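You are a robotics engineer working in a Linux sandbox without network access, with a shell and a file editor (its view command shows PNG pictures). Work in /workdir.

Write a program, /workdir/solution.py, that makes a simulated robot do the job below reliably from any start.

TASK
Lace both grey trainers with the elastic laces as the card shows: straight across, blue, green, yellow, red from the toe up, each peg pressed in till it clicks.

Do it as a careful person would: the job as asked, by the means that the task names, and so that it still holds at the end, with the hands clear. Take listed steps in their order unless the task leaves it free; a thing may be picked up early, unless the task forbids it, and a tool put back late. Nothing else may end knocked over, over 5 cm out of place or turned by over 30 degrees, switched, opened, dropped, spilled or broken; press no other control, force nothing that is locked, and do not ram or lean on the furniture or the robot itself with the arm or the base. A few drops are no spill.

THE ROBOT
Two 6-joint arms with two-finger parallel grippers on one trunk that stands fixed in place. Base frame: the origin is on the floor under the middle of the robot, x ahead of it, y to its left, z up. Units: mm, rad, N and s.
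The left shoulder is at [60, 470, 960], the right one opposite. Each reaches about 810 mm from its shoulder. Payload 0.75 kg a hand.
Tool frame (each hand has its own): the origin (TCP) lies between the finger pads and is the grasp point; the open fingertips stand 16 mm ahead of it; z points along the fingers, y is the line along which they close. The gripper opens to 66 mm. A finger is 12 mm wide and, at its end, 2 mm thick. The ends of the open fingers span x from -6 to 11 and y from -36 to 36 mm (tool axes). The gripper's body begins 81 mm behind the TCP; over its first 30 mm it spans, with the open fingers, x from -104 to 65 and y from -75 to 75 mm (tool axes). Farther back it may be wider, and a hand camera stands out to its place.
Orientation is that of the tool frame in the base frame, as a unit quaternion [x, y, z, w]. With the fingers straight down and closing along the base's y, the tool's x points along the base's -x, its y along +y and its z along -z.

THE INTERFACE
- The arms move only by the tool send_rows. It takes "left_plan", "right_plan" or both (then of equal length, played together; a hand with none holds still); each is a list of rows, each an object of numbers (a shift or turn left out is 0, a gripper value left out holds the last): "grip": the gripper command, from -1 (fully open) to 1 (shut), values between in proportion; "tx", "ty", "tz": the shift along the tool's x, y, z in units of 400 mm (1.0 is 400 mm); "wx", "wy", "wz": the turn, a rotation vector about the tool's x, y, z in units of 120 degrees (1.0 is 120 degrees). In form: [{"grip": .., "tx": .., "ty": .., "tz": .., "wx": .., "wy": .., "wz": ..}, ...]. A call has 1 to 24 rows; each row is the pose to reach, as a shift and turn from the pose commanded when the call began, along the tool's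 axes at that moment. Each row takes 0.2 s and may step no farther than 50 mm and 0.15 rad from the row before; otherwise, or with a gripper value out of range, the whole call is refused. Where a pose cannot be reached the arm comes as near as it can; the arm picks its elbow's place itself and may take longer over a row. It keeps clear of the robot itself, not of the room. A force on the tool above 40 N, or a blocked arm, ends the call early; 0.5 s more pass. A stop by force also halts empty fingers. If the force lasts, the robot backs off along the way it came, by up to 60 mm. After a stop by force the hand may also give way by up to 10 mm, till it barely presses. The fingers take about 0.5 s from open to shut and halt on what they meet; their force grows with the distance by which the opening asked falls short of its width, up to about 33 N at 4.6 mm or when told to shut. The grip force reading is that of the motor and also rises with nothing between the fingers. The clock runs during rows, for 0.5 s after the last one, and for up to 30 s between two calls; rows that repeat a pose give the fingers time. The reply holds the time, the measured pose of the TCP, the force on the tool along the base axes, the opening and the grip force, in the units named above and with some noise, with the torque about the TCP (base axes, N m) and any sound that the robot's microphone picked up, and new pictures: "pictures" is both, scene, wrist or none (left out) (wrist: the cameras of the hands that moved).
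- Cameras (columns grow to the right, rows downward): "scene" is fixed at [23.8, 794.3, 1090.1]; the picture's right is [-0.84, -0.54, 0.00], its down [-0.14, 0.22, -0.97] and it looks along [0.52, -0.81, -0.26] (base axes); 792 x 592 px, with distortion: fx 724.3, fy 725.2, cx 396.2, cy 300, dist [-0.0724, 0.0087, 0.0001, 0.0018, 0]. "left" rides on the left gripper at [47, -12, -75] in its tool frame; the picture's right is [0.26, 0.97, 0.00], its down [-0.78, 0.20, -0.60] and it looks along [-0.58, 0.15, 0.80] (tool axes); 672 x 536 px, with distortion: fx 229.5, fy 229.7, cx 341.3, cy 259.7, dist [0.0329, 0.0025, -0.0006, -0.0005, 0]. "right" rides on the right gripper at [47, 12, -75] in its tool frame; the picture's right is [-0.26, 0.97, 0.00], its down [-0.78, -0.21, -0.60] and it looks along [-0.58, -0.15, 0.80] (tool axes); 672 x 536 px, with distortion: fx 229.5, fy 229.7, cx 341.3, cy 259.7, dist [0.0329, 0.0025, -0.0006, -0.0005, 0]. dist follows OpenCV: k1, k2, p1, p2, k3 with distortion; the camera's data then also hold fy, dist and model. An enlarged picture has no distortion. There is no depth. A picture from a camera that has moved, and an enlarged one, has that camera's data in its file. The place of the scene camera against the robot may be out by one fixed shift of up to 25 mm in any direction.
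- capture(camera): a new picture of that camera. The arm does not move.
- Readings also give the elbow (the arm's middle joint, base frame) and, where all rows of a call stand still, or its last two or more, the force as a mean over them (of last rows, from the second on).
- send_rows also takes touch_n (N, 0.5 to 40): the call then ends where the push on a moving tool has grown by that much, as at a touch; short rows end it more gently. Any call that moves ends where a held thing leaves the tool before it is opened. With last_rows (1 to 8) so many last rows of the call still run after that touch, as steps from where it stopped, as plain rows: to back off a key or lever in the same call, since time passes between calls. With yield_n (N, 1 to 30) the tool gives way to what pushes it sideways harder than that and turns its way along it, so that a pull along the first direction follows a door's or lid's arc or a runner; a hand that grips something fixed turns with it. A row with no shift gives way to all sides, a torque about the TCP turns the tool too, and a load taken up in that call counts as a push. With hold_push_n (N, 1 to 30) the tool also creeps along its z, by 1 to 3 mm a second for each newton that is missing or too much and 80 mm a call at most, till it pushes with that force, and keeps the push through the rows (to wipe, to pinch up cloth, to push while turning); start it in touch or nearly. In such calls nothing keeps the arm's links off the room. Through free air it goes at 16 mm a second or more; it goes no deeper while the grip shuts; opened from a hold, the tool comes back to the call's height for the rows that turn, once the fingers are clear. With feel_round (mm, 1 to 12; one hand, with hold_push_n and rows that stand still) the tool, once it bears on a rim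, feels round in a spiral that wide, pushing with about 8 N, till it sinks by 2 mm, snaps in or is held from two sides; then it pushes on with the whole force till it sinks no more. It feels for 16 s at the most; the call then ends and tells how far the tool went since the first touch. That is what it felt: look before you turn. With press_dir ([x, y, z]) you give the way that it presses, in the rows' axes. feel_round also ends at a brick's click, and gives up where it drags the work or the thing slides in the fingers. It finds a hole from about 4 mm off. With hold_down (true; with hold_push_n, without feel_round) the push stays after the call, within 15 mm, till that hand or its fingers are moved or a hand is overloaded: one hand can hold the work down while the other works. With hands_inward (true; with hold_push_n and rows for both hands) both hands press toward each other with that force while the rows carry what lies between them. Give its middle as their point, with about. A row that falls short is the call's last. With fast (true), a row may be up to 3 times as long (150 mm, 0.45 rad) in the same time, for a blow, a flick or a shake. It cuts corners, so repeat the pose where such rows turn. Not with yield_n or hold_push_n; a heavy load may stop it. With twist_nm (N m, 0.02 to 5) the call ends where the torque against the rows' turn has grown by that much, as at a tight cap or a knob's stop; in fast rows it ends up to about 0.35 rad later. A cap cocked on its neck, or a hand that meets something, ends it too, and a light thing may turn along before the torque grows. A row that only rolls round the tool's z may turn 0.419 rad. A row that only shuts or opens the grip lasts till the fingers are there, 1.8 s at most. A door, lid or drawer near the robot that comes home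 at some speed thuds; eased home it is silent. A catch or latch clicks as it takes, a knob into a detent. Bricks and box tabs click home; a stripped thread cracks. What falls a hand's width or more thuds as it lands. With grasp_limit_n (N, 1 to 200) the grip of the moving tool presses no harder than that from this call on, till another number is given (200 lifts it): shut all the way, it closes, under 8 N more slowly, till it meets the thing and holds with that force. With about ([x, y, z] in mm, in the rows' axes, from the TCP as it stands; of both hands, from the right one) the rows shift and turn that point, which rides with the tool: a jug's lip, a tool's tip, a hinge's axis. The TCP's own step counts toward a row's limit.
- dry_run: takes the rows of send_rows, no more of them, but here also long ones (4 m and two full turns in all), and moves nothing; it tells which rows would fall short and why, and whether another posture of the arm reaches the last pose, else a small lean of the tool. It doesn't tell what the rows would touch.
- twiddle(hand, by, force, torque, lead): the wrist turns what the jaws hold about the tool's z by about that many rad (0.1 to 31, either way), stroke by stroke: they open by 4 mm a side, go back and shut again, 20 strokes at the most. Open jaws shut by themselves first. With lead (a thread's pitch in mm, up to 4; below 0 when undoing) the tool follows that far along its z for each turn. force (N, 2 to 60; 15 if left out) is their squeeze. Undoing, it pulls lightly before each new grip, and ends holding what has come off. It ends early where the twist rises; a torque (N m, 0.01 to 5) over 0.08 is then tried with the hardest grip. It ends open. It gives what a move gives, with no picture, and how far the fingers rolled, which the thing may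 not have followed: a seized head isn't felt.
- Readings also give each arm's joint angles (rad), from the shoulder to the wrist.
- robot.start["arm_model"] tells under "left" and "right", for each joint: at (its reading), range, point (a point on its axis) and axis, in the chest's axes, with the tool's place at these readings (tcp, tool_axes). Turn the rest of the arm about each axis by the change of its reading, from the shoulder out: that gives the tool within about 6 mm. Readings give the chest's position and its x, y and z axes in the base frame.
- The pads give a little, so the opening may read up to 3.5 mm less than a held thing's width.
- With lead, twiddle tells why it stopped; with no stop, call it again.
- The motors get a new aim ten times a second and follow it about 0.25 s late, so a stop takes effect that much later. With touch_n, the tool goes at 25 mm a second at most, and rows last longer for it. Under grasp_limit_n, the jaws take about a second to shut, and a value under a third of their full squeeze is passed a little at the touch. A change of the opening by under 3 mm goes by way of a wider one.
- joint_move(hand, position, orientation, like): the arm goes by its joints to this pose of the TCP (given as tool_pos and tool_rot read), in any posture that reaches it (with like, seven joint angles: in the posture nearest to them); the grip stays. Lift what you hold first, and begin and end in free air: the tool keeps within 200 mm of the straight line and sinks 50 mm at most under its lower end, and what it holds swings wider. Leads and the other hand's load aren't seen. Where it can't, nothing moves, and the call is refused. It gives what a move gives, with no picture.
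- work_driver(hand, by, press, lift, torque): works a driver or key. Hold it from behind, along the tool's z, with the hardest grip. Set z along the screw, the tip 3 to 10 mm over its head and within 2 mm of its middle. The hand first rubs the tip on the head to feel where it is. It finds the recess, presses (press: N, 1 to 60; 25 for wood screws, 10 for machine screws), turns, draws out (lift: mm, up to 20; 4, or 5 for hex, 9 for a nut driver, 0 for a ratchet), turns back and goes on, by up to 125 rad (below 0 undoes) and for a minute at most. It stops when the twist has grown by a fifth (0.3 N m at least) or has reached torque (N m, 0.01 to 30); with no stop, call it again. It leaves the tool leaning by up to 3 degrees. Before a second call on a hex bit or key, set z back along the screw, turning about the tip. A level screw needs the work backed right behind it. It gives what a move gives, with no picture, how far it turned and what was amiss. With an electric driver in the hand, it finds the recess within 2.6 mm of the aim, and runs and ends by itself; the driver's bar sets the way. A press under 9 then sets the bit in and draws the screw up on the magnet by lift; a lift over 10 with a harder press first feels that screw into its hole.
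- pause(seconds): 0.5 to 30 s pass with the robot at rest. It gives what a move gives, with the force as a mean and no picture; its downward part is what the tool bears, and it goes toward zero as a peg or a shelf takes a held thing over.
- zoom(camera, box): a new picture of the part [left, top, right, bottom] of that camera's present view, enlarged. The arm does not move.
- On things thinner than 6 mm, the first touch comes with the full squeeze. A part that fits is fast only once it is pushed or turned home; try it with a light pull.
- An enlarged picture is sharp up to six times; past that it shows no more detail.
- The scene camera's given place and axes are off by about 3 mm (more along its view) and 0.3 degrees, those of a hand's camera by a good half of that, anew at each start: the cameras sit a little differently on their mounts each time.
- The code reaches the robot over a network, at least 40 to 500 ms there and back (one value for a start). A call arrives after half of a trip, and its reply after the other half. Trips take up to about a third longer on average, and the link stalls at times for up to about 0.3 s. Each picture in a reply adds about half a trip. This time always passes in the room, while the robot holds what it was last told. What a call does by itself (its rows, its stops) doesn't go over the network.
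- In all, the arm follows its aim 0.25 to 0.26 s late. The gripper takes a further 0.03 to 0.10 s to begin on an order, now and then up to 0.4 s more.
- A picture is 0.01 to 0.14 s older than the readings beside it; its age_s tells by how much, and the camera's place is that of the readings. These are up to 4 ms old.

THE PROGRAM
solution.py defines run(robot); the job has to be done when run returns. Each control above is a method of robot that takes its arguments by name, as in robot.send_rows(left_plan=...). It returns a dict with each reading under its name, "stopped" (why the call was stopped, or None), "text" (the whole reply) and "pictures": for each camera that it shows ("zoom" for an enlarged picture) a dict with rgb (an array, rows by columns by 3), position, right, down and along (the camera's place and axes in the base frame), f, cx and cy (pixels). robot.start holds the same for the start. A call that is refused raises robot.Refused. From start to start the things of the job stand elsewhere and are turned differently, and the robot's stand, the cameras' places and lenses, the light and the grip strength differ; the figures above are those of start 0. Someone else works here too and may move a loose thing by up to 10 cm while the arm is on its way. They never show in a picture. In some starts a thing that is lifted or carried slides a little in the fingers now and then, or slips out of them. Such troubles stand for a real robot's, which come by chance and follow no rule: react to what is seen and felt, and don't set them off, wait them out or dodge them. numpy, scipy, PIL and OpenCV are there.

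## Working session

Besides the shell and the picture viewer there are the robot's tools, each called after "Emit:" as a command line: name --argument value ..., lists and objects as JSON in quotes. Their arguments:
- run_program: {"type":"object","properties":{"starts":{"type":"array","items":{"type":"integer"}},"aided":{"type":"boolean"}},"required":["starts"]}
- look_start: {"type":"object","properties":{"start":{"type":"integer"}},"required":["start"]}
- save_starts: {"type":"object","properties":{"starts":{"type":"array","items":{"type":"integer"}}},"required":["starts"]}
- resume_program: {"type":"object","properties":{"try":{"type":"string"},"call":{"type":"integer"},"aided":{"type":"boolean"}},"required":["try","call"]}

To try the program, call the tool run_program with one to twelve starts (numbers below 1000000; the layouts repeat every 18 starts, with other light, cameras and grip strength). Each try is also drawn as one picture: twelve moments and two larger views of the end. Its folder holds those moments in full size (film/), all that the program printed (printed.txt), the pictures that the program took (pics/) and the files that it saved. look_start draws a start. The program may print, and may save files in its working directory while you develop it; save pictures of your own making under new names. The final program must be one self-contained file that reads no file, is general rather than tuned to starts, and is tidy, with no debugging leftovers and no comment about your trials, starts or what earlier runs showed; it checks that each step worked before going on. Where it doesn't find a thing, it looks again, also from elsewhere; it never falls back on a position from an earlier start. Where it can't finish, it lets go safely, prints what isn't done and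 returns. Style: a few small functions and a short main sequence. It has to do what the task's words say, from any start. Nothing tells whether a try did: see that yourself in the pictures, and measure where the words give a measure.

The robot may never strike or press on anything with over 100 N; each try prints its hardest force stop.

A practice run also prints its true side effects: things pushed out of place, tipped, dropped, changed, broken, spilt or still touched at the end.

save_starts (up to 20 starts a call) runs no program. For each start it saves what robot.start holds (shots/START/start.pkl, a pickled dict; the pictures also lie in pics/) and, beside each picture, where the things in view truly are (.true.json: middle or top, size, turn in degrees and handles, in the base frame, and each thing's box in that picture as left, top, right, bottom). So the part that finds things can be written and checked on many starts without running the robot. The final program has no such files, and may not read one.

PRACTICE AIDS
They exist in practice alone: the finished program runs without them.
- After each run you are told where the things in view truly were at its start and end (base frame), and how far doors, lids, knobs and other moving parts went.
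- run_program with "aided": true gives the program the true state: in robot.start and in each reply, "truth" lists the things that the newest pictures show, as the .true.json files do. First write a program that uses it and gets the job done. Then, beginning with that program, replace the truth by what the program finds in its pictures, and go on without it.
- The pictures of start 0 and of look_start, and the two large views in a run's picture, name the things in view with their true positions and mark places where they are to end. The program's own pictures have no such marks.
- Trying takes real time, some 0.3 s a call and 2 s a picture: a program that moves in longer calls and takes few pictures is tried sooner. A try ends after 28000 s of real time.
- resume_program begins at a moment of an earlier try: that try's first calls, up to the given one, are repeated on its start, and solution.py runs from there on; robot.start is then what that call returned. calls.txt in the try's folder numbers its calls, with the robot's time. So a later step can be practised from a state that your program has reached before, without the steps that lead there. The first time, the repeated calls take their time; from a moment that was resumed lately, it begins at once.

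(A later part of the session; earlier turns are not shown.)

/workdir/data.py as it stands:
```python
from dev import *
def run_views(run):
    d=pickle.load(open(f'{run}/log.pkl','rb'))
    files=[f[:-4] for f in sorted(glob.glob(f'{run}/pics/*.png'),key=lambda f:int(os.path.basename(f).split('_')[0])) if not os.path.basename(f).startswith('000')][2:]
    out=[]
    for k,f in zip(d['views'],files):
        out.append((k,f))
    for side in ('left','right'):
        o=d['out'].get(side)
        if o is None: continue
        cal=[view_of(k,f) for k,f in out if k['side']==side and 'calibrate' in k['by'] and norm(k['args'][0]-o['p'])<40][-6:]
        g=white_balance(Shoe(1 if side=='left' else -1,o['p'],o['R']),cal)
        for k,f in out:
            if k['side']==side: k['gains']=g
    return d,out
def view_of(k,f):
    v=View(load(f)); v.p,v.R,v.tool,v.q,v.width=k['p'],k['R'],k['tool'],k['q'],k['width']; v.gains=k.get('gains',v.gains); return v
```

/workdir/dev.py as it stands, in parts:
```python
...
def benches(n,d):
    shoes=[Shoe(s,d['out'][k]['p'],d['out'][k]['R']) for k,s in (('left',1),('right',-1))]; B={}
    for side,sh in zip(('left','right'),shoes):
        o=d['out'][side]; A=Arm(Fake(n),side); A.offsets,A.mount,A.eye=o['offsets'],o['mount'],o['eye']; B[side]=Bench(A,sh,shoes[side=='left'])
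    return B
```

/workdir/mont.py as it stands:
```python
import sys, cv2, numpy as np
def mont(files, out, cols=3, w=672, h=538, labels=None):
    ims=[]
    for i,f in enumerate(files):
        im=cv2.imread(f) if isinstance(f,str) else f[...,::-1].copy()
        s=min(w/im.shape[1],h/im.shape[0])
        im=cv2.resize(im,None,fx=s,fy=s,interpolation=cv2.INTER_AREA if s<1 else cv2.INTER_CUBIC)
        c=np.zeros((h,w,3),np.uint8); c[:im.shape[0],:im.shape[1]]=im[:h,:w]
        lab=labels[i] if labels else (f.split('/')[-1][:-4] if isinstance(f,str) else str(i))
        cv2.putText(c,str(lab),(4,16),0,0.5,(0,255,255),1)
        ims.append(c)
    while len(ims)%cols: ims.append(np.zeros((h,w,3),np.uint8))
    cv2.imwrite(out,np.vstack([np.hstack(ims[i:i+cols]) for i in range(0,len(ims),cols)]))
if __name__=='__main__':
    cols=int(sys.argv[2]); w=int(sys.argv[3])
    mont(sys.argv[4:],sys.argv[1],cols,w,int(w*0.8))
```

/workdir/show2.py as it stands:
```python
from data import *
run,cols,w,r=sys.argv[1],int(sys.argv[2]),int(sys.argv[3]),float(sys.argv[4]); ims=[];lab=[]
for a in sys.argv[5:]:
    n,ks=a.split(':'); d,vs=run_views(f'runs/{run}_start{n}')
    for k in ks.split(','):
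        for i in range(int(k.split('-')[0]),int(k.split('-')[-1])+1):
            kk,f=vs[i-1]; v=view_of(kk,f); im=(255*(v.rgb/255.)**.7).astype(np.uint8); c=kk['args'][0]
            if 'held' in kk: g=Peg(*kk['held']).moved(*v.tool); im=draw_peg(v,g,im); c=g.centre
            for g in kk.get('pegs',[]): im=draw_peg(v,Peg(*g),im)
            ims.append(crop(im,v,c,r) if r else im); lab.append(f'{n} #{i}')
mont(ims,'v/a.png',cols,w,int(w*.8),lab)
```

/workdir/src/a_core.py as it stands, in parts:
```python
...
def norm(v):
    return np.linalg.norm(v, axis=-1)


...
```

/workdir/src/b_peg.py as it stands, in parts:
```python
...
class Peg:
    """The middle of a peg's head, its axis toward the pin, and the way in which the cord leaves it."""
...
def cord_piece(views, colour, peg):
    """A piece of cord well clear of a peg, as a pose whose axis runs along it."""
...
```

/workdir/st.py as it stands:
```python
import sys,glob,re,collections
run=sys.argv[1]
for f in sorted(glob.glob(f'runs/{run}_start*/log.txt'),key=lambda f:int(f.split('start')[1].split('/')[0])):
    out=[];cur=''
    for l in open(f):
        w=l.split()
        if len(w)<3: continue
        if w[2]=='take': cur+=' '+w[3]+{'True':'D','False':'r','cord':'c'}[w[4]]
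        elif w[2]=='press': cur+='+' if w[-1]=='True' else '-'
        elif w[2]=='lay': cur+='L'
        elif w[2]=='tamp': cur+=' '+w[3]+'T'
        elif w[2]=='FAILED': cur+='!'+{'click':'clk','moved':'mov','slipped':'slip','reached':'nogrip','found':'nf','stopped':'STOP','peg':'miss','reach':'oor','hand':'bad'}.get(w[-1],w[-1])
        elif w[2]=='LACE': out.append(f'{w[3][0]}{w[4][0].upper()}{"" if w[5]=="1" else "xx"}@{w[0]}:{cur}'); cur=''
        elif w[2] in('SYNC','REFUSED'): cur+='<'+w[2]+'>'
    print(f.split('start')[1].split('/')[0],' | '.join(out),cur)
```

```bash
cd /workdir; cp -r src src30; python3 st.py 030 | sed 's/ | lB@[0-9]*: | rB.*//' 
```

```text
36 lB@433: 1cL 1D+ 0rL 0D-!clk 0T+ | rB@832: 0rL 0D+ 1rL 1rL 1r!miss!nogrip 1cL 1D!finger 1D!finger 1D+ | lG@1025: 3rL 3D+ 2D+ | rG@1260: 2D+ 3rL 3rL 3D!finger 3D+ | lY@1453: 5rL 5D+ 4D+ | rY@1681: 4r!miss 4rL 4D+ 5D+ | lR@1872: 7rL 7D+ 6D+ | rR@2065: 6rL 6D+ 7D+
39 lB@394: 1D+ 0D-!clk 0T+ | rB@736: 0rL 0rL 0D+ 1rL 1D!miss 1D+ | lG@888: 3D+ 2D+ | rG@1113: 2D+ 3rL 3D+ | lY@1357: 5rL 5D+ 4D+ | rY@1534: 4D+ 5D+ | lR@1794: 7D+ 6D+ | rR@2023: 6rL 6D+ 7D+
41 lB@256: 1D+ 0D+ | rB@489: 0c!miss 0c!miss 0c!miss 0rL 0D+ 1D+ | lG@598: 3D+ 2D+ | rG@751: 2rL 2D+ 3D+ | lY@932: 5cL 5rL 5D+ 4D+ | rY@1034: 4D+ 5D+ | lR@1185: 7rL 7D+ 6D+ | rR@1399: 6D+ 7D!miss 7D----!eyeletL 7D+
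42 lB@391: 1cL 1D+ 0rL 0rL 0D+ | rB@635: 1cL 1D-!clk 1T+ 0rL 0D+ | lG@755: 3D+ 2D+ | rG@896: 3D+ 2D!mov 2D+ | lY@1023: 5D+ 4D+ | rY@1232: 5rL 5D+ 4D+ | lR@1470: 7D+ 6D---+ | rR@1655: 7rL 7D+ 6D+
44 lB@265: 1D+ 0rL 0D+ | rB@673: 1c!miss 1c!miss 1r!miss 1r!finger 1c!miss 1D!mov 0c!miss 0rL 0D+ 1cL 1D+ | lG@798: 3D+ 2D+ | rG@912: 3D+ 2D+ | lY@1036: 5D-+ 4D+ | rY@1205: 5rL 5D+ 4D+ | lR@1381: 7rL 7D+ 6D+ | rR@1492: 7D+ 6D+
45 lB@326: 1rL 1D+ 0D--+ | rB@452: 1D+ 0D+ | lG@578: 3D+ 2D+ | rG@788: 3rL 3D!STOP 3D+ 2D+ | lY@972: 5rL 5D+ 4D+ | rY@1098: 5D+ 4D+ | lR@1286: 7rL 7D+ 6D+ | rR@1402: 7D+ 6D+
46 lB@312: 1rL 1D+ 0D+ | rB@491: 1rL 1D+ 0D+ | lG@602: 3D+ 2D+ | rG@724: 3D+ 2D+ | lY@887: 5rL 5D+ 4D+ | rY@1016: 5D+ 4D+ | lR@1186: 7rL 7D+ 6D+ | rR@1399: 7rL 7D+ 6D+
48 lB@264: 1D+ 0D+ | rB@488: 0rL 0D+ 1rL 1rL 1D+ | lG@635: 3rL 3D+ 2D+ | rG@827: 2rL 2D+ 3rL 3D+ | lY@1001: 5rL 5D+ 4D+ | rY@1170: 4rL 4D+ 5D+ | lR@1454: 7D-!clk 7rL 7D+ 6D+ | rR@1590: 6D-+ 7D-+
50 lB@234: 1D+ 0rL 0D+ | rB@398: 1rL 1D+ 0D+ | lG@540: 3cL 3D+ 2D+ | rG@713: 3rL 3D+ 2D-+ | lY@857: 5rL 5D+ 4D+ | rY@1018: 5rL 5D+ 4D-+ | lR@1204: 7rL 7D+ 6cL 6D+ | rR@1309: 7D+ 6D+
51 lB@272: 1D-+ 0D+ | rB@396: 1D+ 0D-+ | lG@558: 3rL 3D+ 2D+ | rG@792: 3D-!clk 3rL 3D+ 2D+ | lY@938: 5rL 5D+ 4D+ | rY@1054: 5D+ 4D+ | lR@1166: 7D+ 6D+ | rR@1327: 7rL 7D+ 6D+
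52 lB@310: 0D+ 1cL 1rL 1D+ | rB@454: 1D---+ 0D+ | lG@642: 2D-!badL 2D+ 3D+ | rG@831: 3rL 3D-+ 2cL 2D+ | lY@1036: 4cL 4D+ 5D-!clk 5D+ | rY@1284: 5r!mov 5c!mov 5rL 5D+ 4D-!clk 4D+ | lR@1455: 6cL 6D+ 7D-+ | rR@1597: 7cL 7D+ 6D+
53 lB@342: 1cL 1D+ 0D+ | rB@621: 1cL 1cL 1D+ 0rL 0D+ | lG@855: 3rL 3D!miss 3D+ 2D+ | rG@1060: 3cL 3D+ 2D+ | lY@1261: 5rL 5D+ 4D+ | rY@1415: 5D+ 4D+ | lR@1681: 7rL 7rL 7D+ 6D+ | rR@1895: 7cL 7D+ 6D-+
```

```bash
cd /workdir && cat > ends.py <<'E'
import sys,glob,os,numpy as np
from PIL import Image
from mont import mont
import json
run=sys.argv[1]; ims=[];lab=[]
for d in sorted(glob.glob(f'runs/{run}_start*'),key=lambda f:int(f.split('start')[1])):
    fs=sorted(glob.glob(d+'/pics/*.png'),key=lambda f:int(os.path.basename(f).split('_')[0]))
    for f in (fs[-4],fs[-2]): ims.append(np.array(Image.open(f).convert('RGB'))); lab.append(d.split('start')[1])
mont(ims,'v/a.png',6,320,256,lab)
E
python3 ends.py 030; grep -c "" runs/030_start*/printed.txt
```

```text
runs/030_start36/printed.txt:1
runs/030_start39/printed.txt:1
runs/030_start41/printed.txt:1
runs/030_start42/printed.txt:1
runs/030_start44/printed.txt:1
runs/030_start45/printed.txt:1
runs/030_start46/printed.txt:1
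runs/030_start48/printed.txt:1
runs/030_start50/printed.txt:1
runs/030_start51/printed.txt:1
runs/030_start52/printed.txt:1
runs/030_start53/printed.txt:1
```

View /workdir/v/a.png

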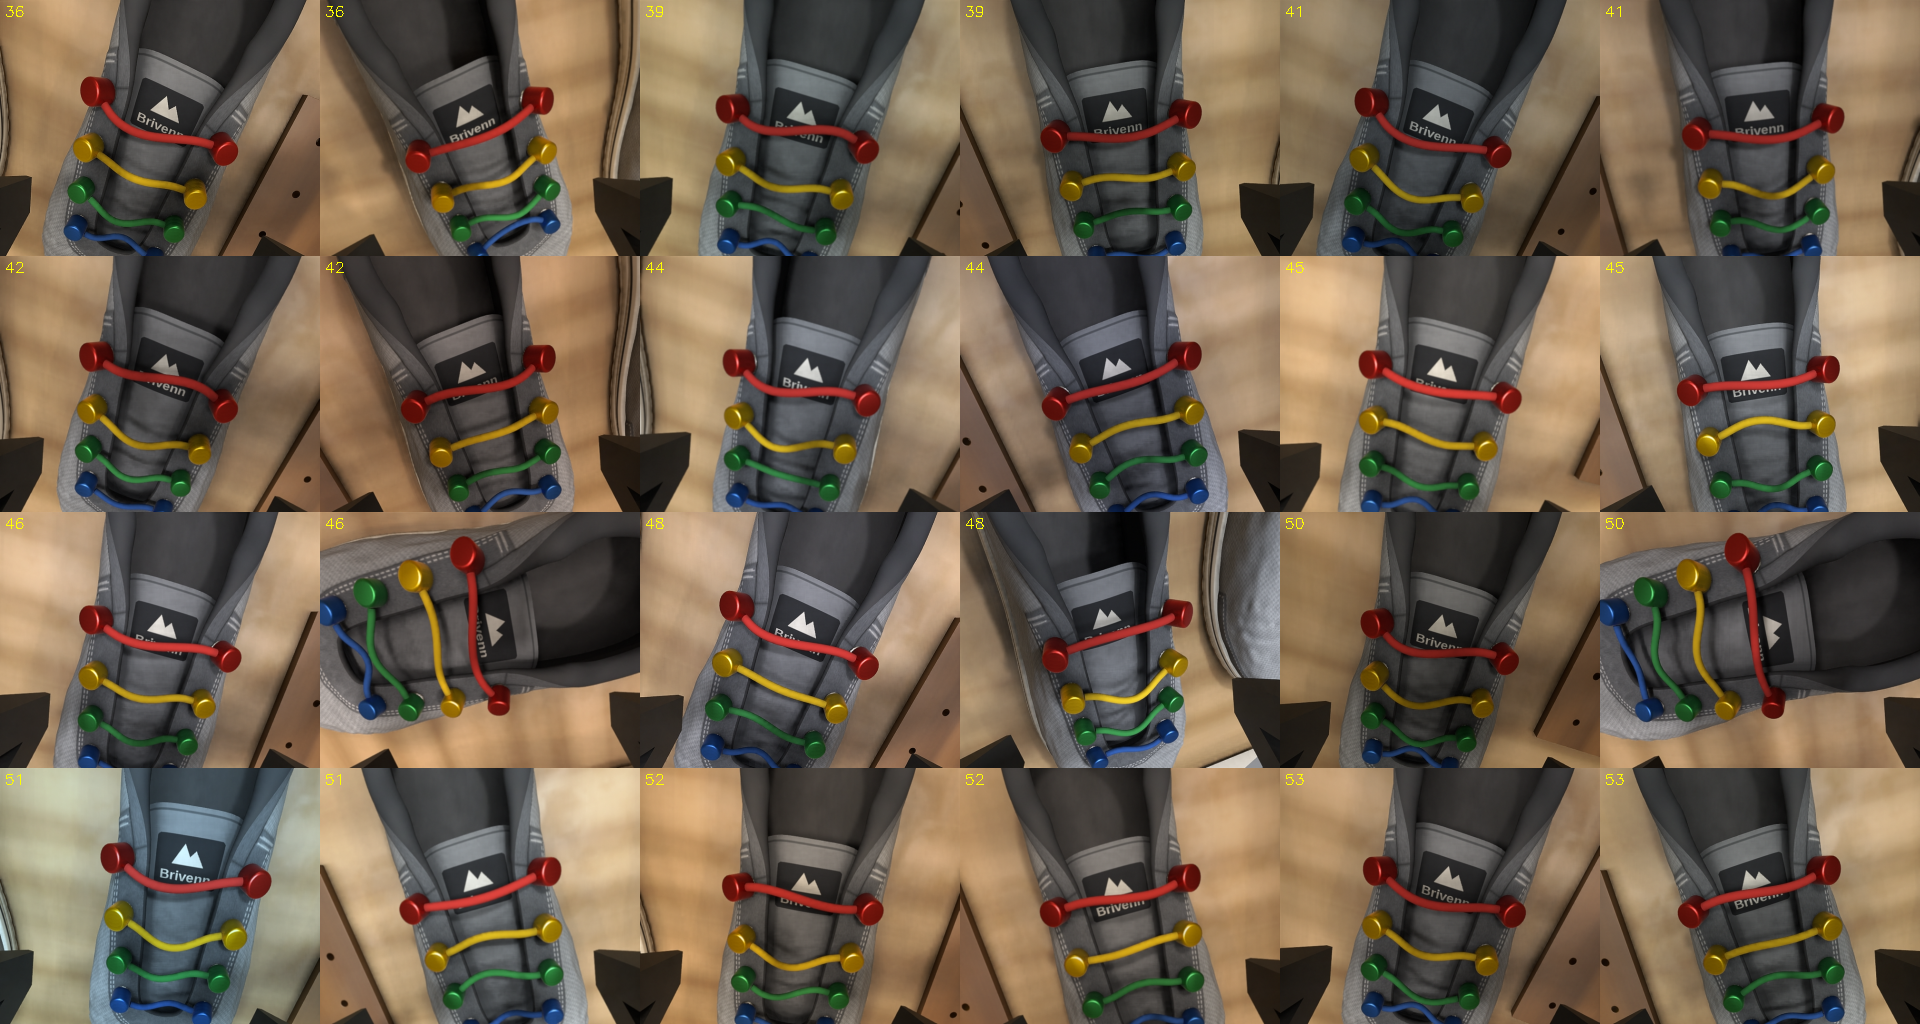

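View /workdir/runs/030_start36/film.png

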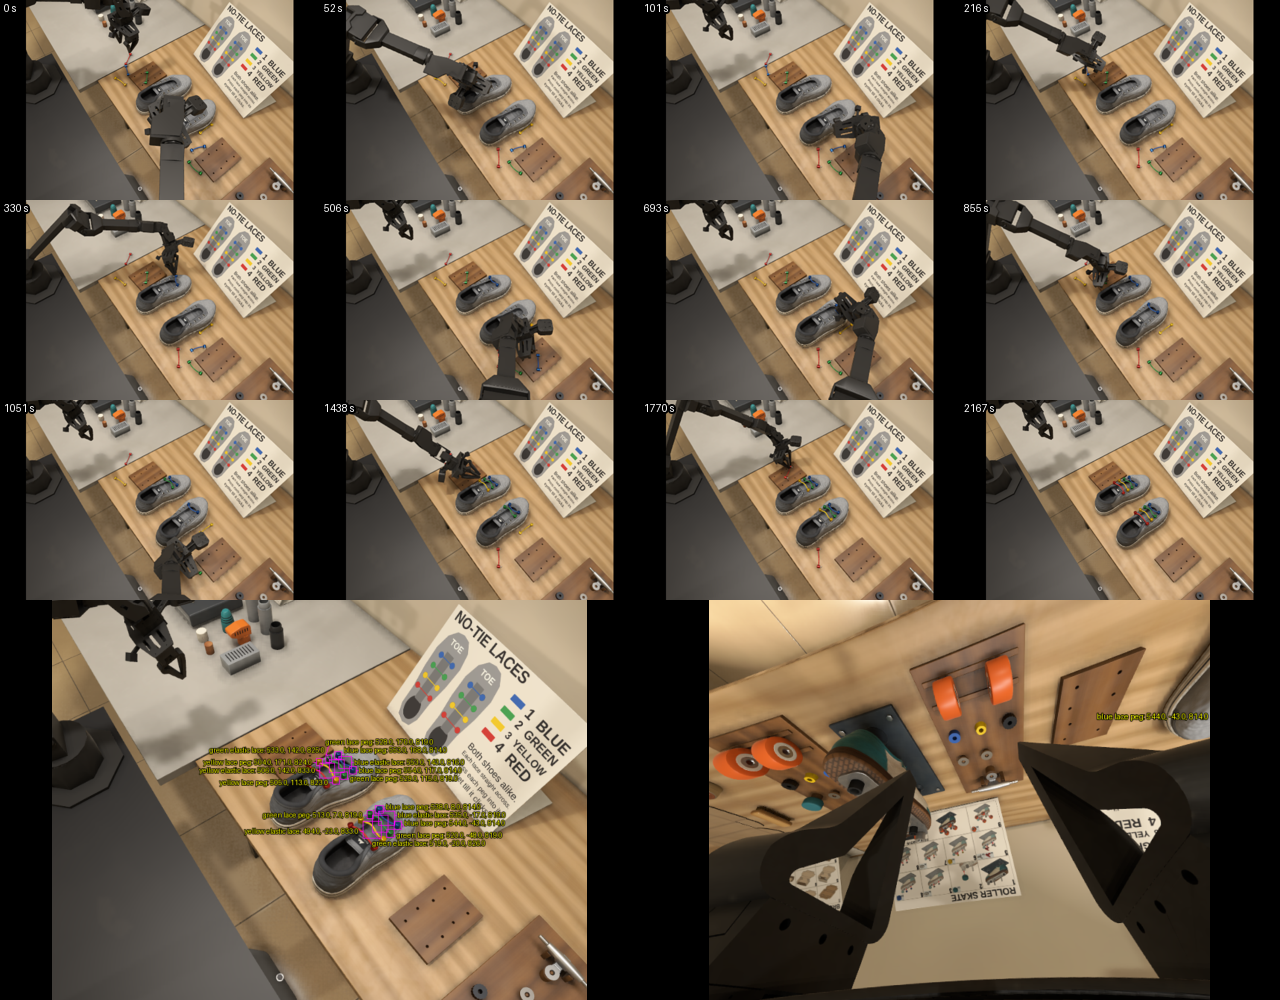

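```bash
cd /workdir && awk '$1>=256 && $1<=400' runs/030_start41/log.txt | grep -v "shoe \[\|board\|survey" | cut -c1-200; echo; awk '$1>=265 && $1<=560' runs/030_start44/log.txt | grep -v "shoe \[\|board\|survey" | cut -c1-200
```

```text
256 #53  see blue ['(40 25 -1|-0.4 0.1 -0.9|-0.1 -1.0 0.0)', '(39 -26 -1|-0.4 -0.0 -0.9|-0.1 1.0 0.0)'] 3
256 #53   seated 0 True [ 0.3 -0.5 -0.3] 6.0
256 #53   seated 1 True [-0.1  0.1  0.2] 5.0
256 #53 LACE left blue 1
268 #56  see blue ['(-168 189 -72|0.3 -0.9 0.0|0.9 0.3 -0.1)'] 4
275 #58  see blue ['(-168 189 -72|0.3 -0.9 0.0|0.9 0.3 -0.1)'] 3
275 #58   plan 0 11.1 2.0 roll 100 slant 75 flip 0 lean 23
275 #58   plan 5 4.2 1.7 roll 90 slant 95 flip 0 lean 9
275 #58   plan 11 0.0 0.0 roll 86 slant 91 flip 0 lean 4
275 #58  take 0 cord roll 86 slant 91 flip 0 lean 4 right
279 #59   track [-0.1 -0.2 -0. ] 8
283 #59   at [-0.2  0.8 -1. ] 0 width 0.0
283 #59  FAILED the grip missed the peg
294 #62  see blue ['(-168 190 -72|0.5 -0.9 0.0|0.9 0.5 -0.0)'] 2
300 #64  see blue ['(-168 190 -72|0.5 -0.9 0.0|0.9 0.5 -0.1)'] 3
300 #64   plan 0 10.0 6.8 roll 100 slant 85 flip 0 lean 15
300 #64   plan 5 5.1 2.8 roll 90 slant 105 flip 0 lean 14
300 #64   plan 11 0.0 0.4 roll 90 slant 92 flip 1 lean 4
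300 #64  take 0 cord roll 90 slant 92 flip 1 lean 4 right
306 #65   track [-0.5 -0.1  0.2] 6
310 #65   at [-0.5  0.4  0.6] 0 width 0.0
310 #65  FAILED the grip missed the peg
322 #68  see blue ['(-169 191 -72|0.5 -0.9 0.0|0.9 0.5 -0.1)'] 3
327 #70  see blue ['(-168 191 -72|0.5 -0.9 -0.0|0.9 0.5 -0.1)'] 3
327 #70   plan 0 8.5 6.8 roll 100 slant 85 flip 0 lean 14
327 #70   plan 5 4.5 2.8 roll 90 slant 105 flip 0 lean 17
327 #70   plan 11 2.5 0.1 roll 84 slant 88 flip 0 lean 3
327 #70  take 0 cord roll 84 slant 88 flip 0 lean 3 right
332 #71   track [ 0.3  0.3 -0.1] 7
336 #71   at [-0.5  0.7 -0.3] 0 width 0.0
336 #71  FAILED the grip missed the peg
347 #74  see blue ['(-168 191 -72|0.5 -0.9 -0.0|0.9 0.5 0.0)'] 2
353 #76  see blue ['(-168 191 -72|0.5 -0.9 -0.0|0.8 0.5 -0.2)'] 3
353 #76   plan 0 5.3 6.8 roll 90 slant 85 flip 0 lean 10
353 #76   plan 5 4.0 3.5 roll 80 slant 105 flip 0 lean 17
353 #76   plan 11 5.0 0.5 roll 87 slant 89 flip 1 lean 6
353 #76  take 0 False roll 80 slant 105 flip 0 lean 17 right
357 #77   track [-0.3  0.1 -0.1] 6
361 #77   at [-0.6  0.1 -0.1] 0 width 10.4
362 #78   held [ 3.1  0.2 14.5] was [ 4.2 13.9] [119. 105.   7.] 2 10.4 
362 #78  lay (8 183 -59|-0.9 -0.5 0.0|0.5 -0.9 -0.0)
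390 #81  see blue ['(11 183 -60|-0.9 -0.5 -0.0|0.5 -0.9 -0.0)', '(40 135 -60|-0.9 -0.5 0.1|-0.5 0.9 -0.0)'] 2
390 #81   plan 0 0.9 0.3 roll 80 slant 55 flip 0 lean 33
390 #81   plan 0 1.8 7.3 roll -90 slant 65 flip 0 lean 31
390 #81  take 0 True roll 80 slant 55 flip 0 lean 33 right
395 #82   track [ 0.1 -0.3 -0.4] 7
399 #82   at [ 1.5 -0.2 -0.3] 0 width 10.6

265 #48  see blue ['(39 -25 -1|-0.4 -0.0 -0.9|0.1 1.0 -0.0)', '(39 25 -2|-0.4 0.1 -0.9|-0.1 -1.0 -0.0)'] 3
265 #48   seated 0 True [ 0.1 -0.1  0.6] 5.0
265 #48   seated 1 True [0.3 0.4 0.2] 4.0
265 #48 LACE left blue 1
278 #51  see blue ['(-149 100 -72|0.4 -0.9 0.0|0.9 0.4 -0.2)'] 6
285 #53  see blue ['(-149 100 -72|0.5 -0.9 0.1|0.8 0.5 0.2)'] 6
285 #53   plan 0 5.7 1000.0 roll 70 slant 105 flip 0 lean 34
285 #53   plan 5 5.7 4.3 roll 70 slant 105 flip 0 lean 34
285 #53   plan 11 0.0 1.3 roll 99 slant 95 flip 0 lean 4
285 #53  take 1 cord roll 99 slant 95 flip 0 lean 4 right
291 #54   track [-0.   0.3  0.1] 5
295 #54   at [-0.8 -0.7  0.9] 0 width 0.0
295 #54  FAILED the grip missed the peg
309 #57  see blue ['(-149 100 -71|0.5 -0.8 0.1|0.8 0.5 0.2)'] 7
316 #59  see blue ['(-149 100 -72|0.5 -0.9 0.1|0.9 0.5 0.2)'] 7
316 #59   plan 0 5.9 1000.0 roll 70 slant 105 flip 0 lean 35
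316 #59   plan 5 6.3 3.8 roll 60 slant 95 flip 0 lean 44
316 #59   plan 11 0.0 1.5 roll 92 slant 96 flip 1 lean 12
316 #59  take 1 cord roll 92 slant 96 flip 1 lean 12 right
322 #60   track [-0.2 -0.1 -0. ] 15
327 #60   at [-0.  -0.1  0.8] 0 width 0.0
327 #60  FAILED the grip missed the peg
340 #63  see blue ['(-149 100 -72|0.5 -0.9 0.1|0.9 0.5 -0.2)'] 6
346 #65  see blue ['(-149 100 -71|0.5 -0.9 0.0|0.9 0.4 -0.2)'] 7
346 #65   plan 0 5.7 1000.0 roll 40 slant 95 flip 0 lean 40
346 #65   plan 5 7.2 4.9 roll 60 slant 95 flip 0 lean 20
346 #65  take 1 False roll 60 slant 95 flip 0 lean 20 right
351 #66   track [ 0.2  0.3 -0.1] 19
358 #66 STOP ['stopped in row 1 (right hand): the held thing left the tool; the commanded pose is now the measured one'] [ 1.   0.5  2.  -0.6  0.7  0.3]
358 #66   at [-1.3  0.2 -1.2] 2 width 0.2
358 #66  FAILED the grip missed the peg
373 #69  see blue ['(-146 101 -71|0.5 -0.9 0.0|0.8 0.4 -0.4)'] 5
380 #71  see blue ['(-146 101 -71|0.5 -0.9 0.0|0.8 0.4 -0.3)'] 7
380 #71   plan 0 7.7 1000.0 roll 80 slant 55 flip 1 lean 37
380 #71   plan 5 7.7 7.2 roll 80 slant 55 flip 1 lean 37
380 #71  take 1 False roll 80 slant 55 flip 1 lean 37 right
385 #72   track [ 0.6  0.5 -0.1] 22
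398 #72   at [ 6.6  1.4 -2.3]
398 #72  FAILED something is in the way of a finger
413 #75  see blue ['(-146 97 -71|0.6 -0.8 0.0|0.8 0.5 -0.3)'] 5
419 #77  see blue ['(-146 97 -72|0.5 -0.8 -0.0|0.8 0.5 0.4)'] 7
419 #77   plan 0 4.6 1000.0 roll 80 slant 85 flip 1 lean 32
419 #77   plan 5 4.6 5.2 roll 80 slant 85 flip 1 lean 32
419 #77   plan 11 1.2 1.9 roll 64 slant 76 flip 1 lean 48
419 #77  take 1 cord roll 64 slant 76 flip 1 lean 48 right
429 #78   track [ 0.1 -0.2  0.2] 21
435 #78   at [ 0.6 -0.6 -0.5] 0 width 0.0
435 #78  FAILED the grip missed the peg
456 #83  see blue ['(-145 97 -72|0.6 -0.8 0.1|0.7 0.6 0.3)', '(-101 130 -72|0.6 -0.8 0.1|-0.6 -0.5 -0.6)'] 7
456 #83   plan 0 7.1 1000.0 roll 80 slant 85 flip 1 lean 31
456 #83   plan 0 0.0 3.4 roll -50 slant 75 flip 0 lean 18
456 #83  take 1 True roll -50 slant 75 flip 0 lean 18 right
461 #84   track [-0.4  0.4 -0.1] 66
461 #84  FAILED the lace has moved
474 #87  see blue ['(-146 97 -72|0.6 -0.8 -0.0|0.8 0.5 -0.3)'] 6
480 #89  see blue ['(-146 97 -72|0.6 -0.8 0.0|0.8 0.6 0.3)'] 7
480 #89   plan 0 9.4 2.1 roll 80 slant 75 flip 0 lean 33
480 #89   plan 5 6.8 5.0 roll 90 slant 85 flip 1 lean 20
480 #89   plan 11 1.7 1.6 roll 85 slant 76 flip 1 lean 28
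480 #89  take 0 cord roll 85 slant 76 flip 1 lean 28 right
490 #90   track [-0.  -0.4 -0.1] 10
495 #90   at [ 0.5 -1.1 -0.1] 0 width 0.0
495 #90  FAILED the grip missed the peg
509 #93  see blue ['(-145 96 -72|0.6 -0.8 0.2|0.7 0.6 0.4)'] 6
516 #95  see blue ['(-145 96 -72|0.6 -0.8 0.2|0.7 0.6 0.2)'] 7
516 #95   plan 0 9.7 7.3 roll 80 slant 85 flip 1 lean 26
516 #95   plan 5 7.5 4.3 roll 90 slant 105 flip 0 lean 13
516 #95   plan 11 6.2 10.5 roll 134 slant 101 flip 0 lean 32
516 #95  take 0 False roll 90 slant 105 flip 0 lean 13 right
524 #96   track [-0.1 -0.4 -0.1] 19
530 #96   at [ 0.  -0.4  0.6] 1 width 10.8
532 #97   held [ 1.8 -0.  12.4] was [ 3.6 13.2] [120. 105.   9.] 1 10.8 
532 #97  lay (-129 220 -71|0.9 0.5 -0.0|-0.5 0.9 0.0)
560 #100  see blue ['(-133 218 -71|0.8 0.6 0.0|-0.6 0.8 -0.1)', '(-165 264 -71|0.9 0.5 0.0|0.5 -0.9 -0.0)'] 2
560 #100   plan 0 0.9 0.3 roll 80 slant 55 flip 0 lean 36
560 #100   plan 0 3.0 9.1 roll -90 slant 65 flip 0 lean 28
560 #100  take 0 True roll 80 slant 55 flip 0 lean 36 right
```

```bash
cd /workdir && python3 show2.py 030 5 384 0 41:54-59,65,71,77 44:49-54,60,66,78,83,84
```

```text
(no output)
```

View /workdir/v/a.png

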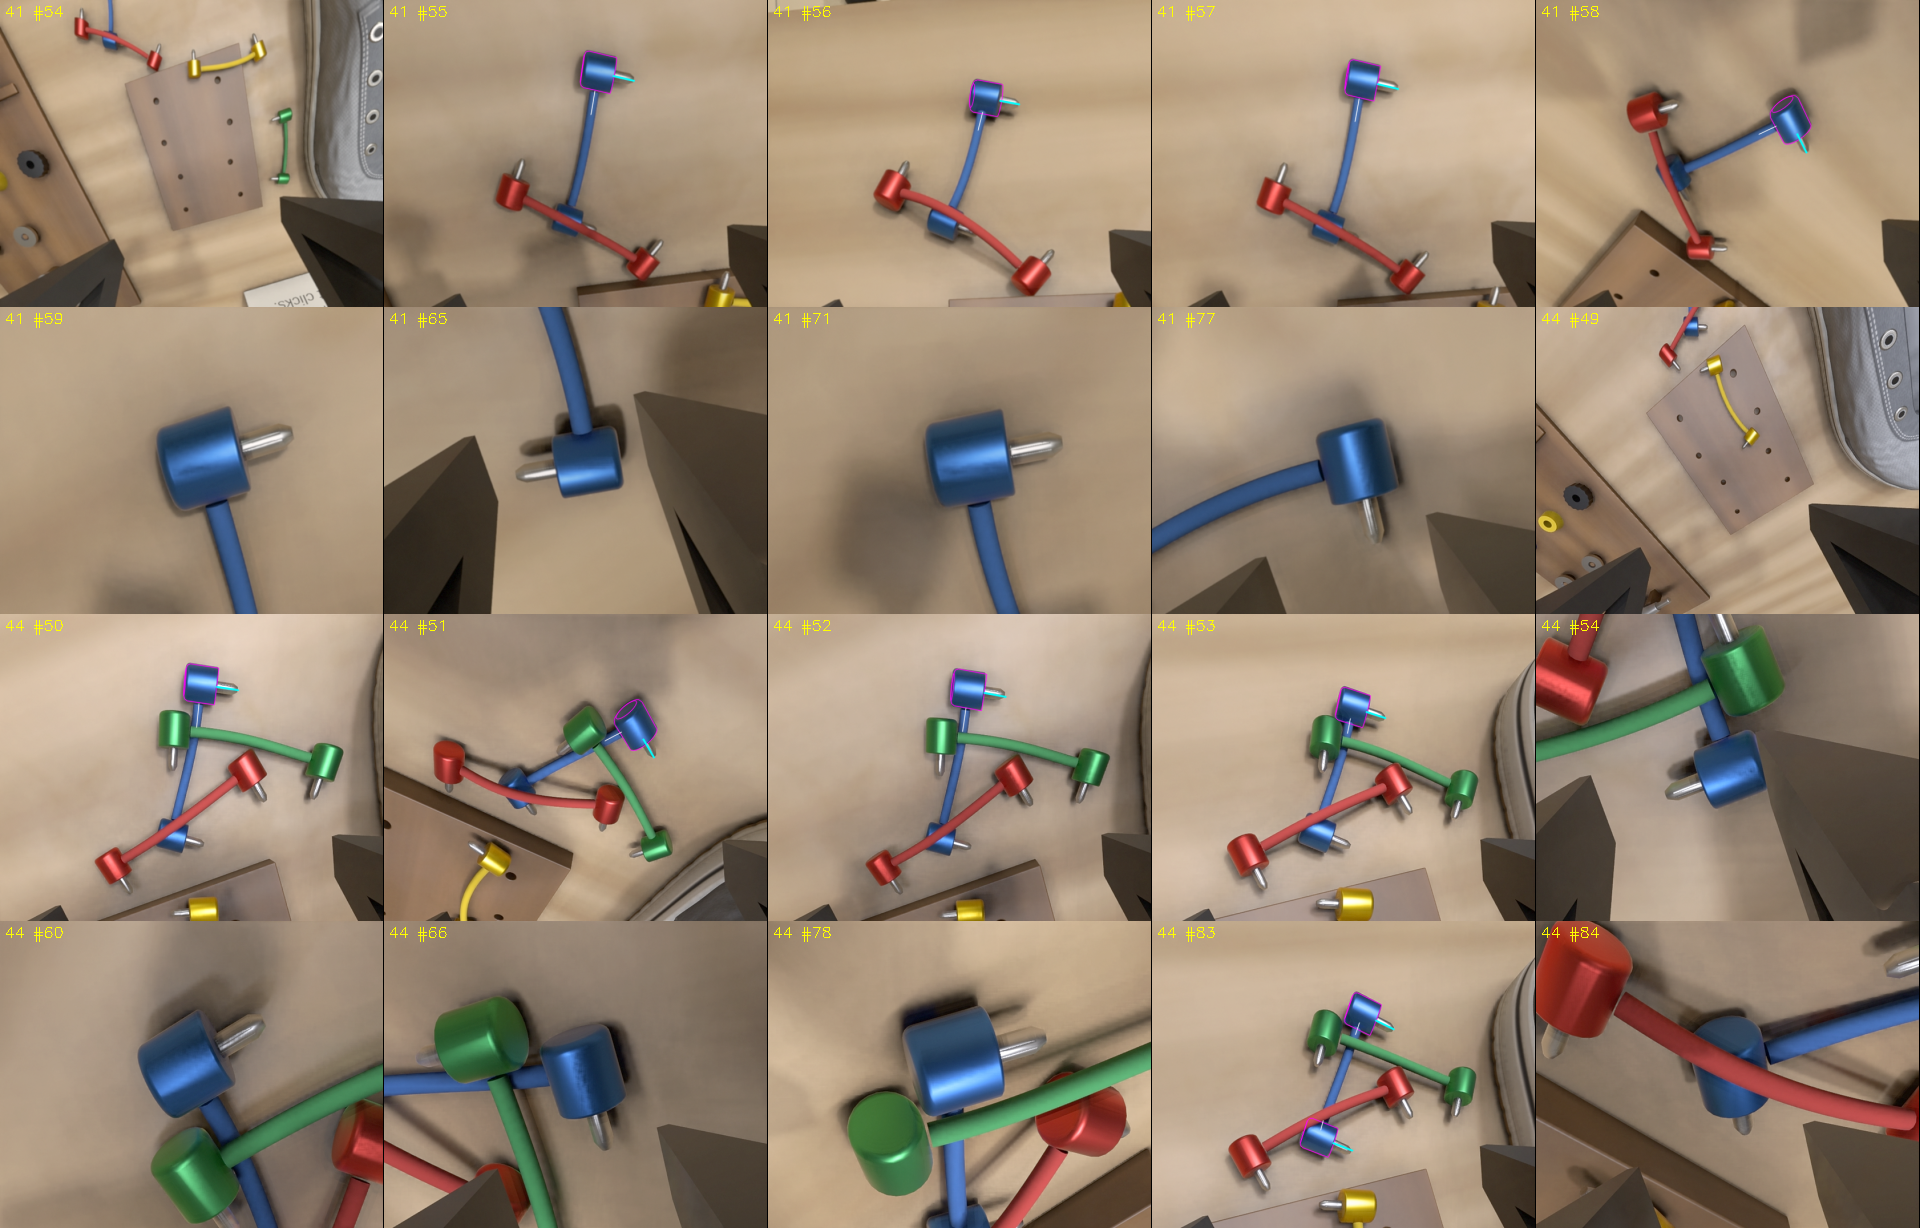

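```bash
cd /workdir && cat > t72.py <<'E'
from data import *
for run in sorted(glob.glob('runs/030_start*')):
    d,vs=run_views(run); n=int(run.split('start')[1]); Bs=benches(n,d); L=open(run+'/log.txt').read().split('\n')
    for j,l in enumerate(L):
        w=l.split()
        if len(w)>3 and w[2]=='see': colour=w[3]
        if len(w)>4 and w[2]=='take' and w[4]=='cord':
            i=int(w[1][1:]); kt=vs[i][0]
            if 'pegs' not in vs[i-1][0]: continue
            g=[Peg(*g) for g in vs[i-1][0]['pegs'] if norm(g[0]-kt['args'][0])<1][0]; V=[view_of(*vs[q]) for q in (i-2,i-1)]
            c=cord_piece(V,colour,g)
            print(n,i,colour,'peg z %.1f cord z %.1f'%(g.centre[2]-740,c.centre[2]-740),'lean',w[12],' '.join(L[j+2].split()[2:]))
E
python3 t72.py
```

```text
36 46 blue peg z 6.3 cord z 3.9 lean 14 at [ 0.3 0.2 -0. ] 0 width 2.1
36 94 blue peg z 73.8 cord z 75.7 lean 39 at [-0.2 -1.5 -0.2] 2 width 1.9
41 58 blue peg z 6.4 cord z 4.0 lean 4 at [-0.2 0.8 -1. ] 0 width 0.0
41 64 blue peg z 5.9 cord z 4.2 lean 4 at [-0.5 0.4 0.6] 0 width 0.0
41 70 blue peg z 6.5 cord z 4.2 lean 3 at [-0.5 0.7 -0.3] 0 width 0.0
41 127 yellow peg z 3.6 cord z 0.7 lean 15 at [-1.2 -0.3 -0.3] 0 width 1.8
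42 37 blue peg z 5.8 cord z 5.0 lean 1 at [-0.6 0.6 -0.9] 0 width 1.8
42 64 blue peg z 6.2 cord z 5.8 lean 7 at [ 0.6 -0.9 -0.1] 0 width 1.9
44 53 blue peg z 5.9 cord z 20.2 lean 4 at [-0.8 -0.7 0.9] 0 width 0.0
44 59 blue peg z 6.3 cord z 23.5 lean 12 at [-0. -0.1 0.8] 0 width 0.0
44 77 blue peg z 6.2 cord z 24.9 lean 48 at [ 0.6 -0.6 -0.5] 0 width 0.0
44 89 blue peg z 6.1 cord z 24.5 lean 28 at [ 0.5 -1.1 -0.1] 0 width 0.0
44 106 blue peg z 79.5 cord z 79.6 lean 35 at [ 0.5 -0.1 1. ] 0 width 2.5
50 71 green peg z 17.9 cord z 20.1 lean 5 at [ 0.8 0.7 -0.2] 1 width 1.5
50 172 red peg z 77.5 cord z 91.8 lean 44 at [-0.7 -0.4 -1.7] 3 width 2.2
52 45 blue peg z 72.0 cord z 79.0 lean 41 at [-1.3 0.7 -0.1] 1 width 1.9
52 112 green peg z 80.9 cord z 92.3 lean 48 at [ 1. 0.9 -0.9] 2 width 1.6
52 122 yellow peg z 5.8 cord z 3.9 lean 5 at [0.1 0.5 0.4] 1 width 2.5Traceback (most recent call last):
  File "/workdir/t72.py", line 10, in <module>
    g=[Peg(*g) for g in vs[i-1][0]['pegs'] if norm(g[0]-kt['args'][0])<1][0]; V=[view_of(*vs[q]) for q in (i-2,i-1)]
      ~~~~~~~~~~~~~~~~~~~~~~~~~~~~~~~~~~~~~~~~~~~~~~~~~~~~~~~~~~~~~~~~~~~^^^
IndexError: list index out of range
```

```bash
cd /workdir && f() { awk -v a=$2 -v b=$3 '$1>=a && $1<=b' runs/030_start$1/log.txt | grep -v "shoe \[\|board\|survey\|seated" | cut -c1-230; echo; }; f 36 560 832;  f 41 1270 1400; f 52 1036 1100
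```

```text
565 #81  see blue ['(39 -25 -1|-0.4 -0.0 -0.9|-0.1 1.0 0.0)', '(47 30 -2|-0.9 0.3 -0.4|-0.3 -1.0 -0.0)'] 2
565 #81   plan 0 1.6 51.1 roll -80 slant 95 flip 0 lean 30
565 #81   plan 5 0.3 0.4 roll -60 slant 95 flip 1 lean 39
565 #81  take 1 False roll -60 slant 95 flip 1 lean 39 left
570 #82   track [0.  0.2 0. ] 10
581 #82   at [ 0.5 -1.5 -0.2] 4 width 10.6
583 #83   held [ 3.2 -0.  13.7] was [ 3.9 13.9] [-102.  -95.    4.] 2 10.6 
583 #83  lay (39 24 3|-1.0 0.0 -0.3|-0.0 -1.0 -0.0)
596 #85  see blue ['(39 -25 -1|-0.3 -0.1 -1.0|-0.0 1.0 -0.1)', '(65 19 -8|-0.6 0.7 -0.3|-0.8 -0.6 0.1)'] 3
596 #85   plan 0 10.5 134.9 roll -110 slant 115 flip 1 lean 41
596 #85   plan 5 1.2 1.2 roll -90 slant 125 flip 1 lean 50
596 #85  take 1 False roll -90 slant 125 flip 1 lean 50 left
604 #86   track [-0.2  0.2 -0.3] 12
612 #86   at [ 0.7  1.5 -0.2] 2 width 10.7
614 #87   held [ 3.2 -0.  14.1] was [ 2.9 14. ] [-130. -125.    6.] 0 10.7 
614 #87  lay (39 24 2|-1.0 0.0 0.2|-0.0 -1.0 0.0)
628 #89  see blue ['(40 -25 -2|-0.4 -0.0 -0.9|-0.1 1.0 0.0)', '(70 13 -7|-0.5 0.7 -0.6|-0.7 -0.7 -0.3)'] 2
628 #89   plan 0 3.3 51.4 roll -90 slant 95 flip 0 lean 44
628 #89   plan 5 0.8 1.3 roll -70 slant 105 flip 1 lean 50
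628 #89  take 1 False roll -70 slant 105 flip 1 lean 50 left
638 #90   track [0.1 0.  0.4] 10
645 #90   at [ 0.6  1.1 -0.2] 1 width 2.1
645 #90  FAILED the grip missed the peg
658 #92  see blue ['(40 -25 -2|-0.3 -0.0 -0.9|-0.1 1.0 0.0)', '(56 26 -5|0.5 -0.4 -0.8|-0.5 -0.8 0.1)'] 3
658 #92  FAILED no grip on the lace can be reached
671 #94  see blue ['(40 25 -2|-0.4 0.0 -0.9|-0.2 -1.0 0.1)', '(55 -26 -5|0.5 0.4 -0.8|-0.5 0.8 0.1)'] 2
671 #94   plan 0 7.8 4.1 roll 160 slant 45 flip 0 lean 42
671 #94   plan 5 7.1 5.6 roll 160 slant 35 flip 0 lean 38
671 #94   plan 11 1.2 4.4 roll 155 slant 44 flip 1 lean 39
671 #94  take 1 cord roll 155 slant 44 flip 1 lean 39 right
678 #95   track [ 0.2 -0.3 -0. ] 22
687 #95   at [-0.2 -1.5 -0.2] 2 width 1.9
689 #95  lay (39 -24 8|-0.4 -0.2 -0.9|-0.8 0.5 0.3)
708 #98  see blue ['(19 -21 7|0.4 -0.4 -0.8|0.1 0.9 -0.3)', '(39 26 -0|-0.3 0.0 -0.9|-0.7 -0.7 0.2)'] 4
708 #98   plan 0 4.4 4.1 roll 160 slant 45 flip 0 lean 63
708 #98   plan 5 2.8 6.1 roll 170 slant 35 flip 0 lean 59
708 #98   plan 11 3.2 6.8 roll 132 slant 30 flip 1 lean 40
708 #98  take 1 True roll 160 slant 45 flip 0 lean 63 right
716 #99   track [-0.7  0.3  0.5] 16
730 #99   at [-3.1  4.4 -5.2]
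730 #99  FAILED something is in the way of a finger
740 #101  see blue ['(17 -24 7|0.5 -0.3 -0.8|0.2 0.9 -0.2)', '(38 25 -1|-0.3 0.1 -1.0|-0.7 -0.7 0.2)'] 2
740 #101   plan 0 4.0 3.8 roll 170 slant 45 flip 1 lean 60
740 #101   plan 5 3.6 5.4 roll 160 slant 45 flip 1 lean 55
740 #101   plan 11 0.1 5.8 roll 140 slant 36 flip 1 lean 39
740 #101  take 1 True roll 170 slant 45 flip 1 lean 60 right
750 #102   track [ 0.6 -0.1 -0.4] 20
762 #102   at [ 4.7 -2.  -3.8]
762 #102  FAILED something is in the way of a finger
773 #104  see blue ['(38 25 -1|-0.3 0.1 -1.0|-0.7 -0.7 0.2)', '(17 -24 7|0.6 -0.3 -0.8|0.2 1.0 -0.2)'] 3
773 #104   plan 0 6.1 4.4 roll 160 slant 45 flip 0 lean 56
773 #104   plan 5 5.1 8.0 roll 160 slant 35 flip 0 lean 49
773 #104   plan 11 1.5 6.3 roll 135 slant 37 flip 1 lean 38
773 #104  take 1 True roll 160 slant 45 flip 0 lean 56 right
785 #105   track [0.  0.1 0.2] 10
796 #105   at [-2.5  2.1 -2.5] 5 width 10.7
804 #106   held [ 4.3 -0.1 15.6] was [ 5.5 16.9] [65. 45. 27.] 2 10.6 
804 #106   seat 1 [-37.   0.] 0.3
818 #106   press 11 [[-0.5 0.4 10.7] 2 [0.1 0.0 7.5] [0.5 -0.1 7.2] [0.8 0.4 6.2] [0.4 0.4 5.5] [-0.0 0.2 3.1] [0.1 0.4 1.7]] [-1.  0. 14.] True
832 #108  see blue ['(39 25 -0|-0.4 0.1 -0.9|-0.6 -0.8 0.2)', '(38 -25 0|-0.2 -0.1 -1.0|-0.6 0.8 0.0)'] 2
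832 #108 LACE right blue 1

1270 #191   at [ 0.1 -0.2  1.1] 3 width 0.0
1270 #191  FAILED the grip missed the peg
1278 #193  see red ['(-37 -32 13|-0.1 0.3 -0.9|0.1 0.9 0.3)', '(-75 18 14|0.5 0.9 -0.0|0.9 -0.4 0.2)'] 3
1278 #193   plan 0 7.2 5.9 roll 80 slant 45 flip 0 lean 47
1278 #193   plan 5 2.4 14.3 roll 90 slant 115 flip 0 lean 28
1278 #193   plan 11 11.4 4.8 roll 83 slant 50 flip 1 lean 42
1278 #193  take 7 True roll 80 slant 45 flip 0 lean 47 left
1285 #194   track [ 0.1 -0.1 -0.1] 13
1290 #194   at [ 0.6 -0.5 -0.6] 0 width 10.6
1300 #195   held [ 1.3 -0.  14.2] was [ 2.5 14.9] [41. 45.  3.] 1 10.6 
1300 #195   seat 7 [-30.   0.] 0.3
1307 #195   press 8 [[0.5 0.0 10.4] 0 [-1.6 0.2 7.7] [-1.8 0.5 7.6] [-1.4 0.3 7.5] [-0.7 -0.1 7.3] [-0.9 0.0 7.2]] [ 4. -2. 10.] False
1307 #196   held [ 1.3 -0.  14.1] was [ 1.3 14.2] [41. 41.  1.] 1 10.5 
1307 #196   stall [  2.8  -1.9 -10.6]
1309 #197   held [ 1.4 -0.  14.1] was [ 1.3 14.1] [40. 41.  2.] 1 10.5 
1309 #197   seat 7 [-20.   0.] 1.3
1321 #197   press 16 [[-0.5 0.3 11.4] 2 [-1.2 0.9 8.0] [-1.7 0.7 6.9] [-1.7 0.2 6.8] [-1.4 -0.4 7.1] [-1.7 -0.2 6.7] [-1.7 -0.1 6.5] [-1.7 -0.2 6.5] [-1.4 -0.2 6.5]] [ 9. -4. 19.] False
1321 #198   held [ 1.3 -0.  13.9] was [ 1.4 14.1] [43. 40.  2.] 1 10.5 
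1321 #198   stall [-0.6 -2.8 -7.3]
1324 #199   held [ 1.4 -0.  13.8] was [ 1.3 13.9] [43. 43.  2.] 1 10.5 
1324 #199   seat 7 [-20.   6.] -1.0
1333 #199   press 8 [[-0.0 -0.5 10.0] 3 [-1.3 0.0 7.7] [-1.7 0.3 7.4] [-1.7 0.1 7.6] [-1.5 0.3 7.6] [-1.5 0.1 7.3]] [ 8. -3. 14.] False
1333 #200   held [ 1.4 -0.  13.7] was [ 1.4 13.8] [43. 43.  2.] 1 10.5 
1333 #200   stall [-0.4  0.4 -8. ]
1336 #201   held [ 1.4 -0.  13.8] was [ 1.4 13.7] [44. 43.  2.] 1 10.5 
1336 #201   seat 7 [-20.   6.] 2.2
1349 #201   press 16 [[0.2 0.4 10.9] 2 [0.1 0.6 7.1] [-0.6 0.6 6.7] [-0.6 0.6 6.5] [-0.6 0.8 6.4] [-0.8 0.8 6.3] [-0.8 0.7 6.1] [-0.8 0.9 6.2] [-1.0 0.9 6.0]] [ 1.  2. 17.] False
1349 #202   held [ 1.5 -0.  13.8] was [ 1.4 13.8] [44. 44.  2.] 1 10.5 
1349 #202   stall [ 2.9 -2.  -7.8]
1350 #202  FAILED the peg did not find the eyelet
1350 #202  lay (-36 31 22|0.1 -0.6 -0.8|-0.1 -0.8 0.6)
1361 #204  see red ['(-26 36 10|-0.5 0.1 -0.9|-0.2 -1.0 0.1)', '(-37 -31 14|-0.1 0.2 -1.0|0.1 1.0 0.2)'] 2
1361 #204   plan 0 0.3 0.0 roll -60 slant 15 flip 1 lean 22
1361 #204  take 7 True roll -60 slant 15 flip 1 lean 22 left
1366 #205   track [ 0.1  0.2 -0. ] 8
1370 #205   at [-0.6 -0.6 -0.5] 0 width 10.2
1374 #206   held [ 5.5  0.1 15.2] was [ 4.5 15.1] [-16. -15.   2.] 3 10.2 
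1374 #206   seat 7 [0. 0.] 0.3
1385 #206   press 11 [[0.1 0.4 10.6] 4 [0.4 -0.2 7.4] [0.6 -0.3 6.1] [0.6 -0.2 6.0] [0.6 -0.5 5.2] [0.6 -0.1 3.4] [0.2 -0.2 1.1]] [ 0. -4.  9.] True
1399 #208  see red ['(-36 32 13|-0.1 -0.3 -0.9|0.1 -0.9 0.3)', '(-36 -33 11|-0.1 0.4 -0.9|0.3 0.9 0.4)'] 3
1399 #208 LACE right red 1

1036 #141  see yellow ['(-10 -30 8|-0.2 0.2 -1.0|0.3 0.9 0.2)', '(-11 30 8|-0.2 -0.2 -1.0|0.1 -1.0 0.1)'] 3
1036 #141 LACE left yellow 1
1049 #144  see yellow [] 0
1058 #147  see yellow ['(19 135 -61|0.0 0.0 1.0|-1.0 -0.2 0.0)'] 1
1064 #149  see yellow [] 0
1064 #149   plan 0 0.0 1000.0 roll -20 slant 165 flip 1 lean 18
1064 #149   plan 5 1.5 5.5 roll -60 slant 135 flip 1 lean 47
1064 #149   plan 11 7.2 9.7 roll -103 slant 150 flip 1 lean 30
1064 #149  take 5 False roll -60 slant 135 flip 1 lean 47 right
1070 #150   track [ 0.5 -0.1 -0.1] 80
1070 #150  FAILED the lace has moved
1082 #153  see yellow ['(-34 125 -68|0.2 -0.0 1.0|1.0 0.2 -0.2)'] 2
1088 #155  see yellow [] 0
1088 #155   plan 0 7.2 1000.0 roll 10 slant 165 flip 0 lean 2
1088 #155   plan 5 11.1 37.8 roll 50 slant 155 flip 1 lean 16
1088 #155   plan 11 7.9 7.9 roll 91 slant 147 flip 1 lean 32
1088 #155  take 5 cord roll 91 slant 147 flip 1 lean 32 right
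1093 #156   track [-0.   1.9  1.4] 134
1093 #156  FAILED the lace has moved
```

```bash
cd /workdir && python3 show2.py 030 5 384 0 52:142-150,156,158,159 36:81,85,89,90,92,94,98,99
```

```text
(no output)
```

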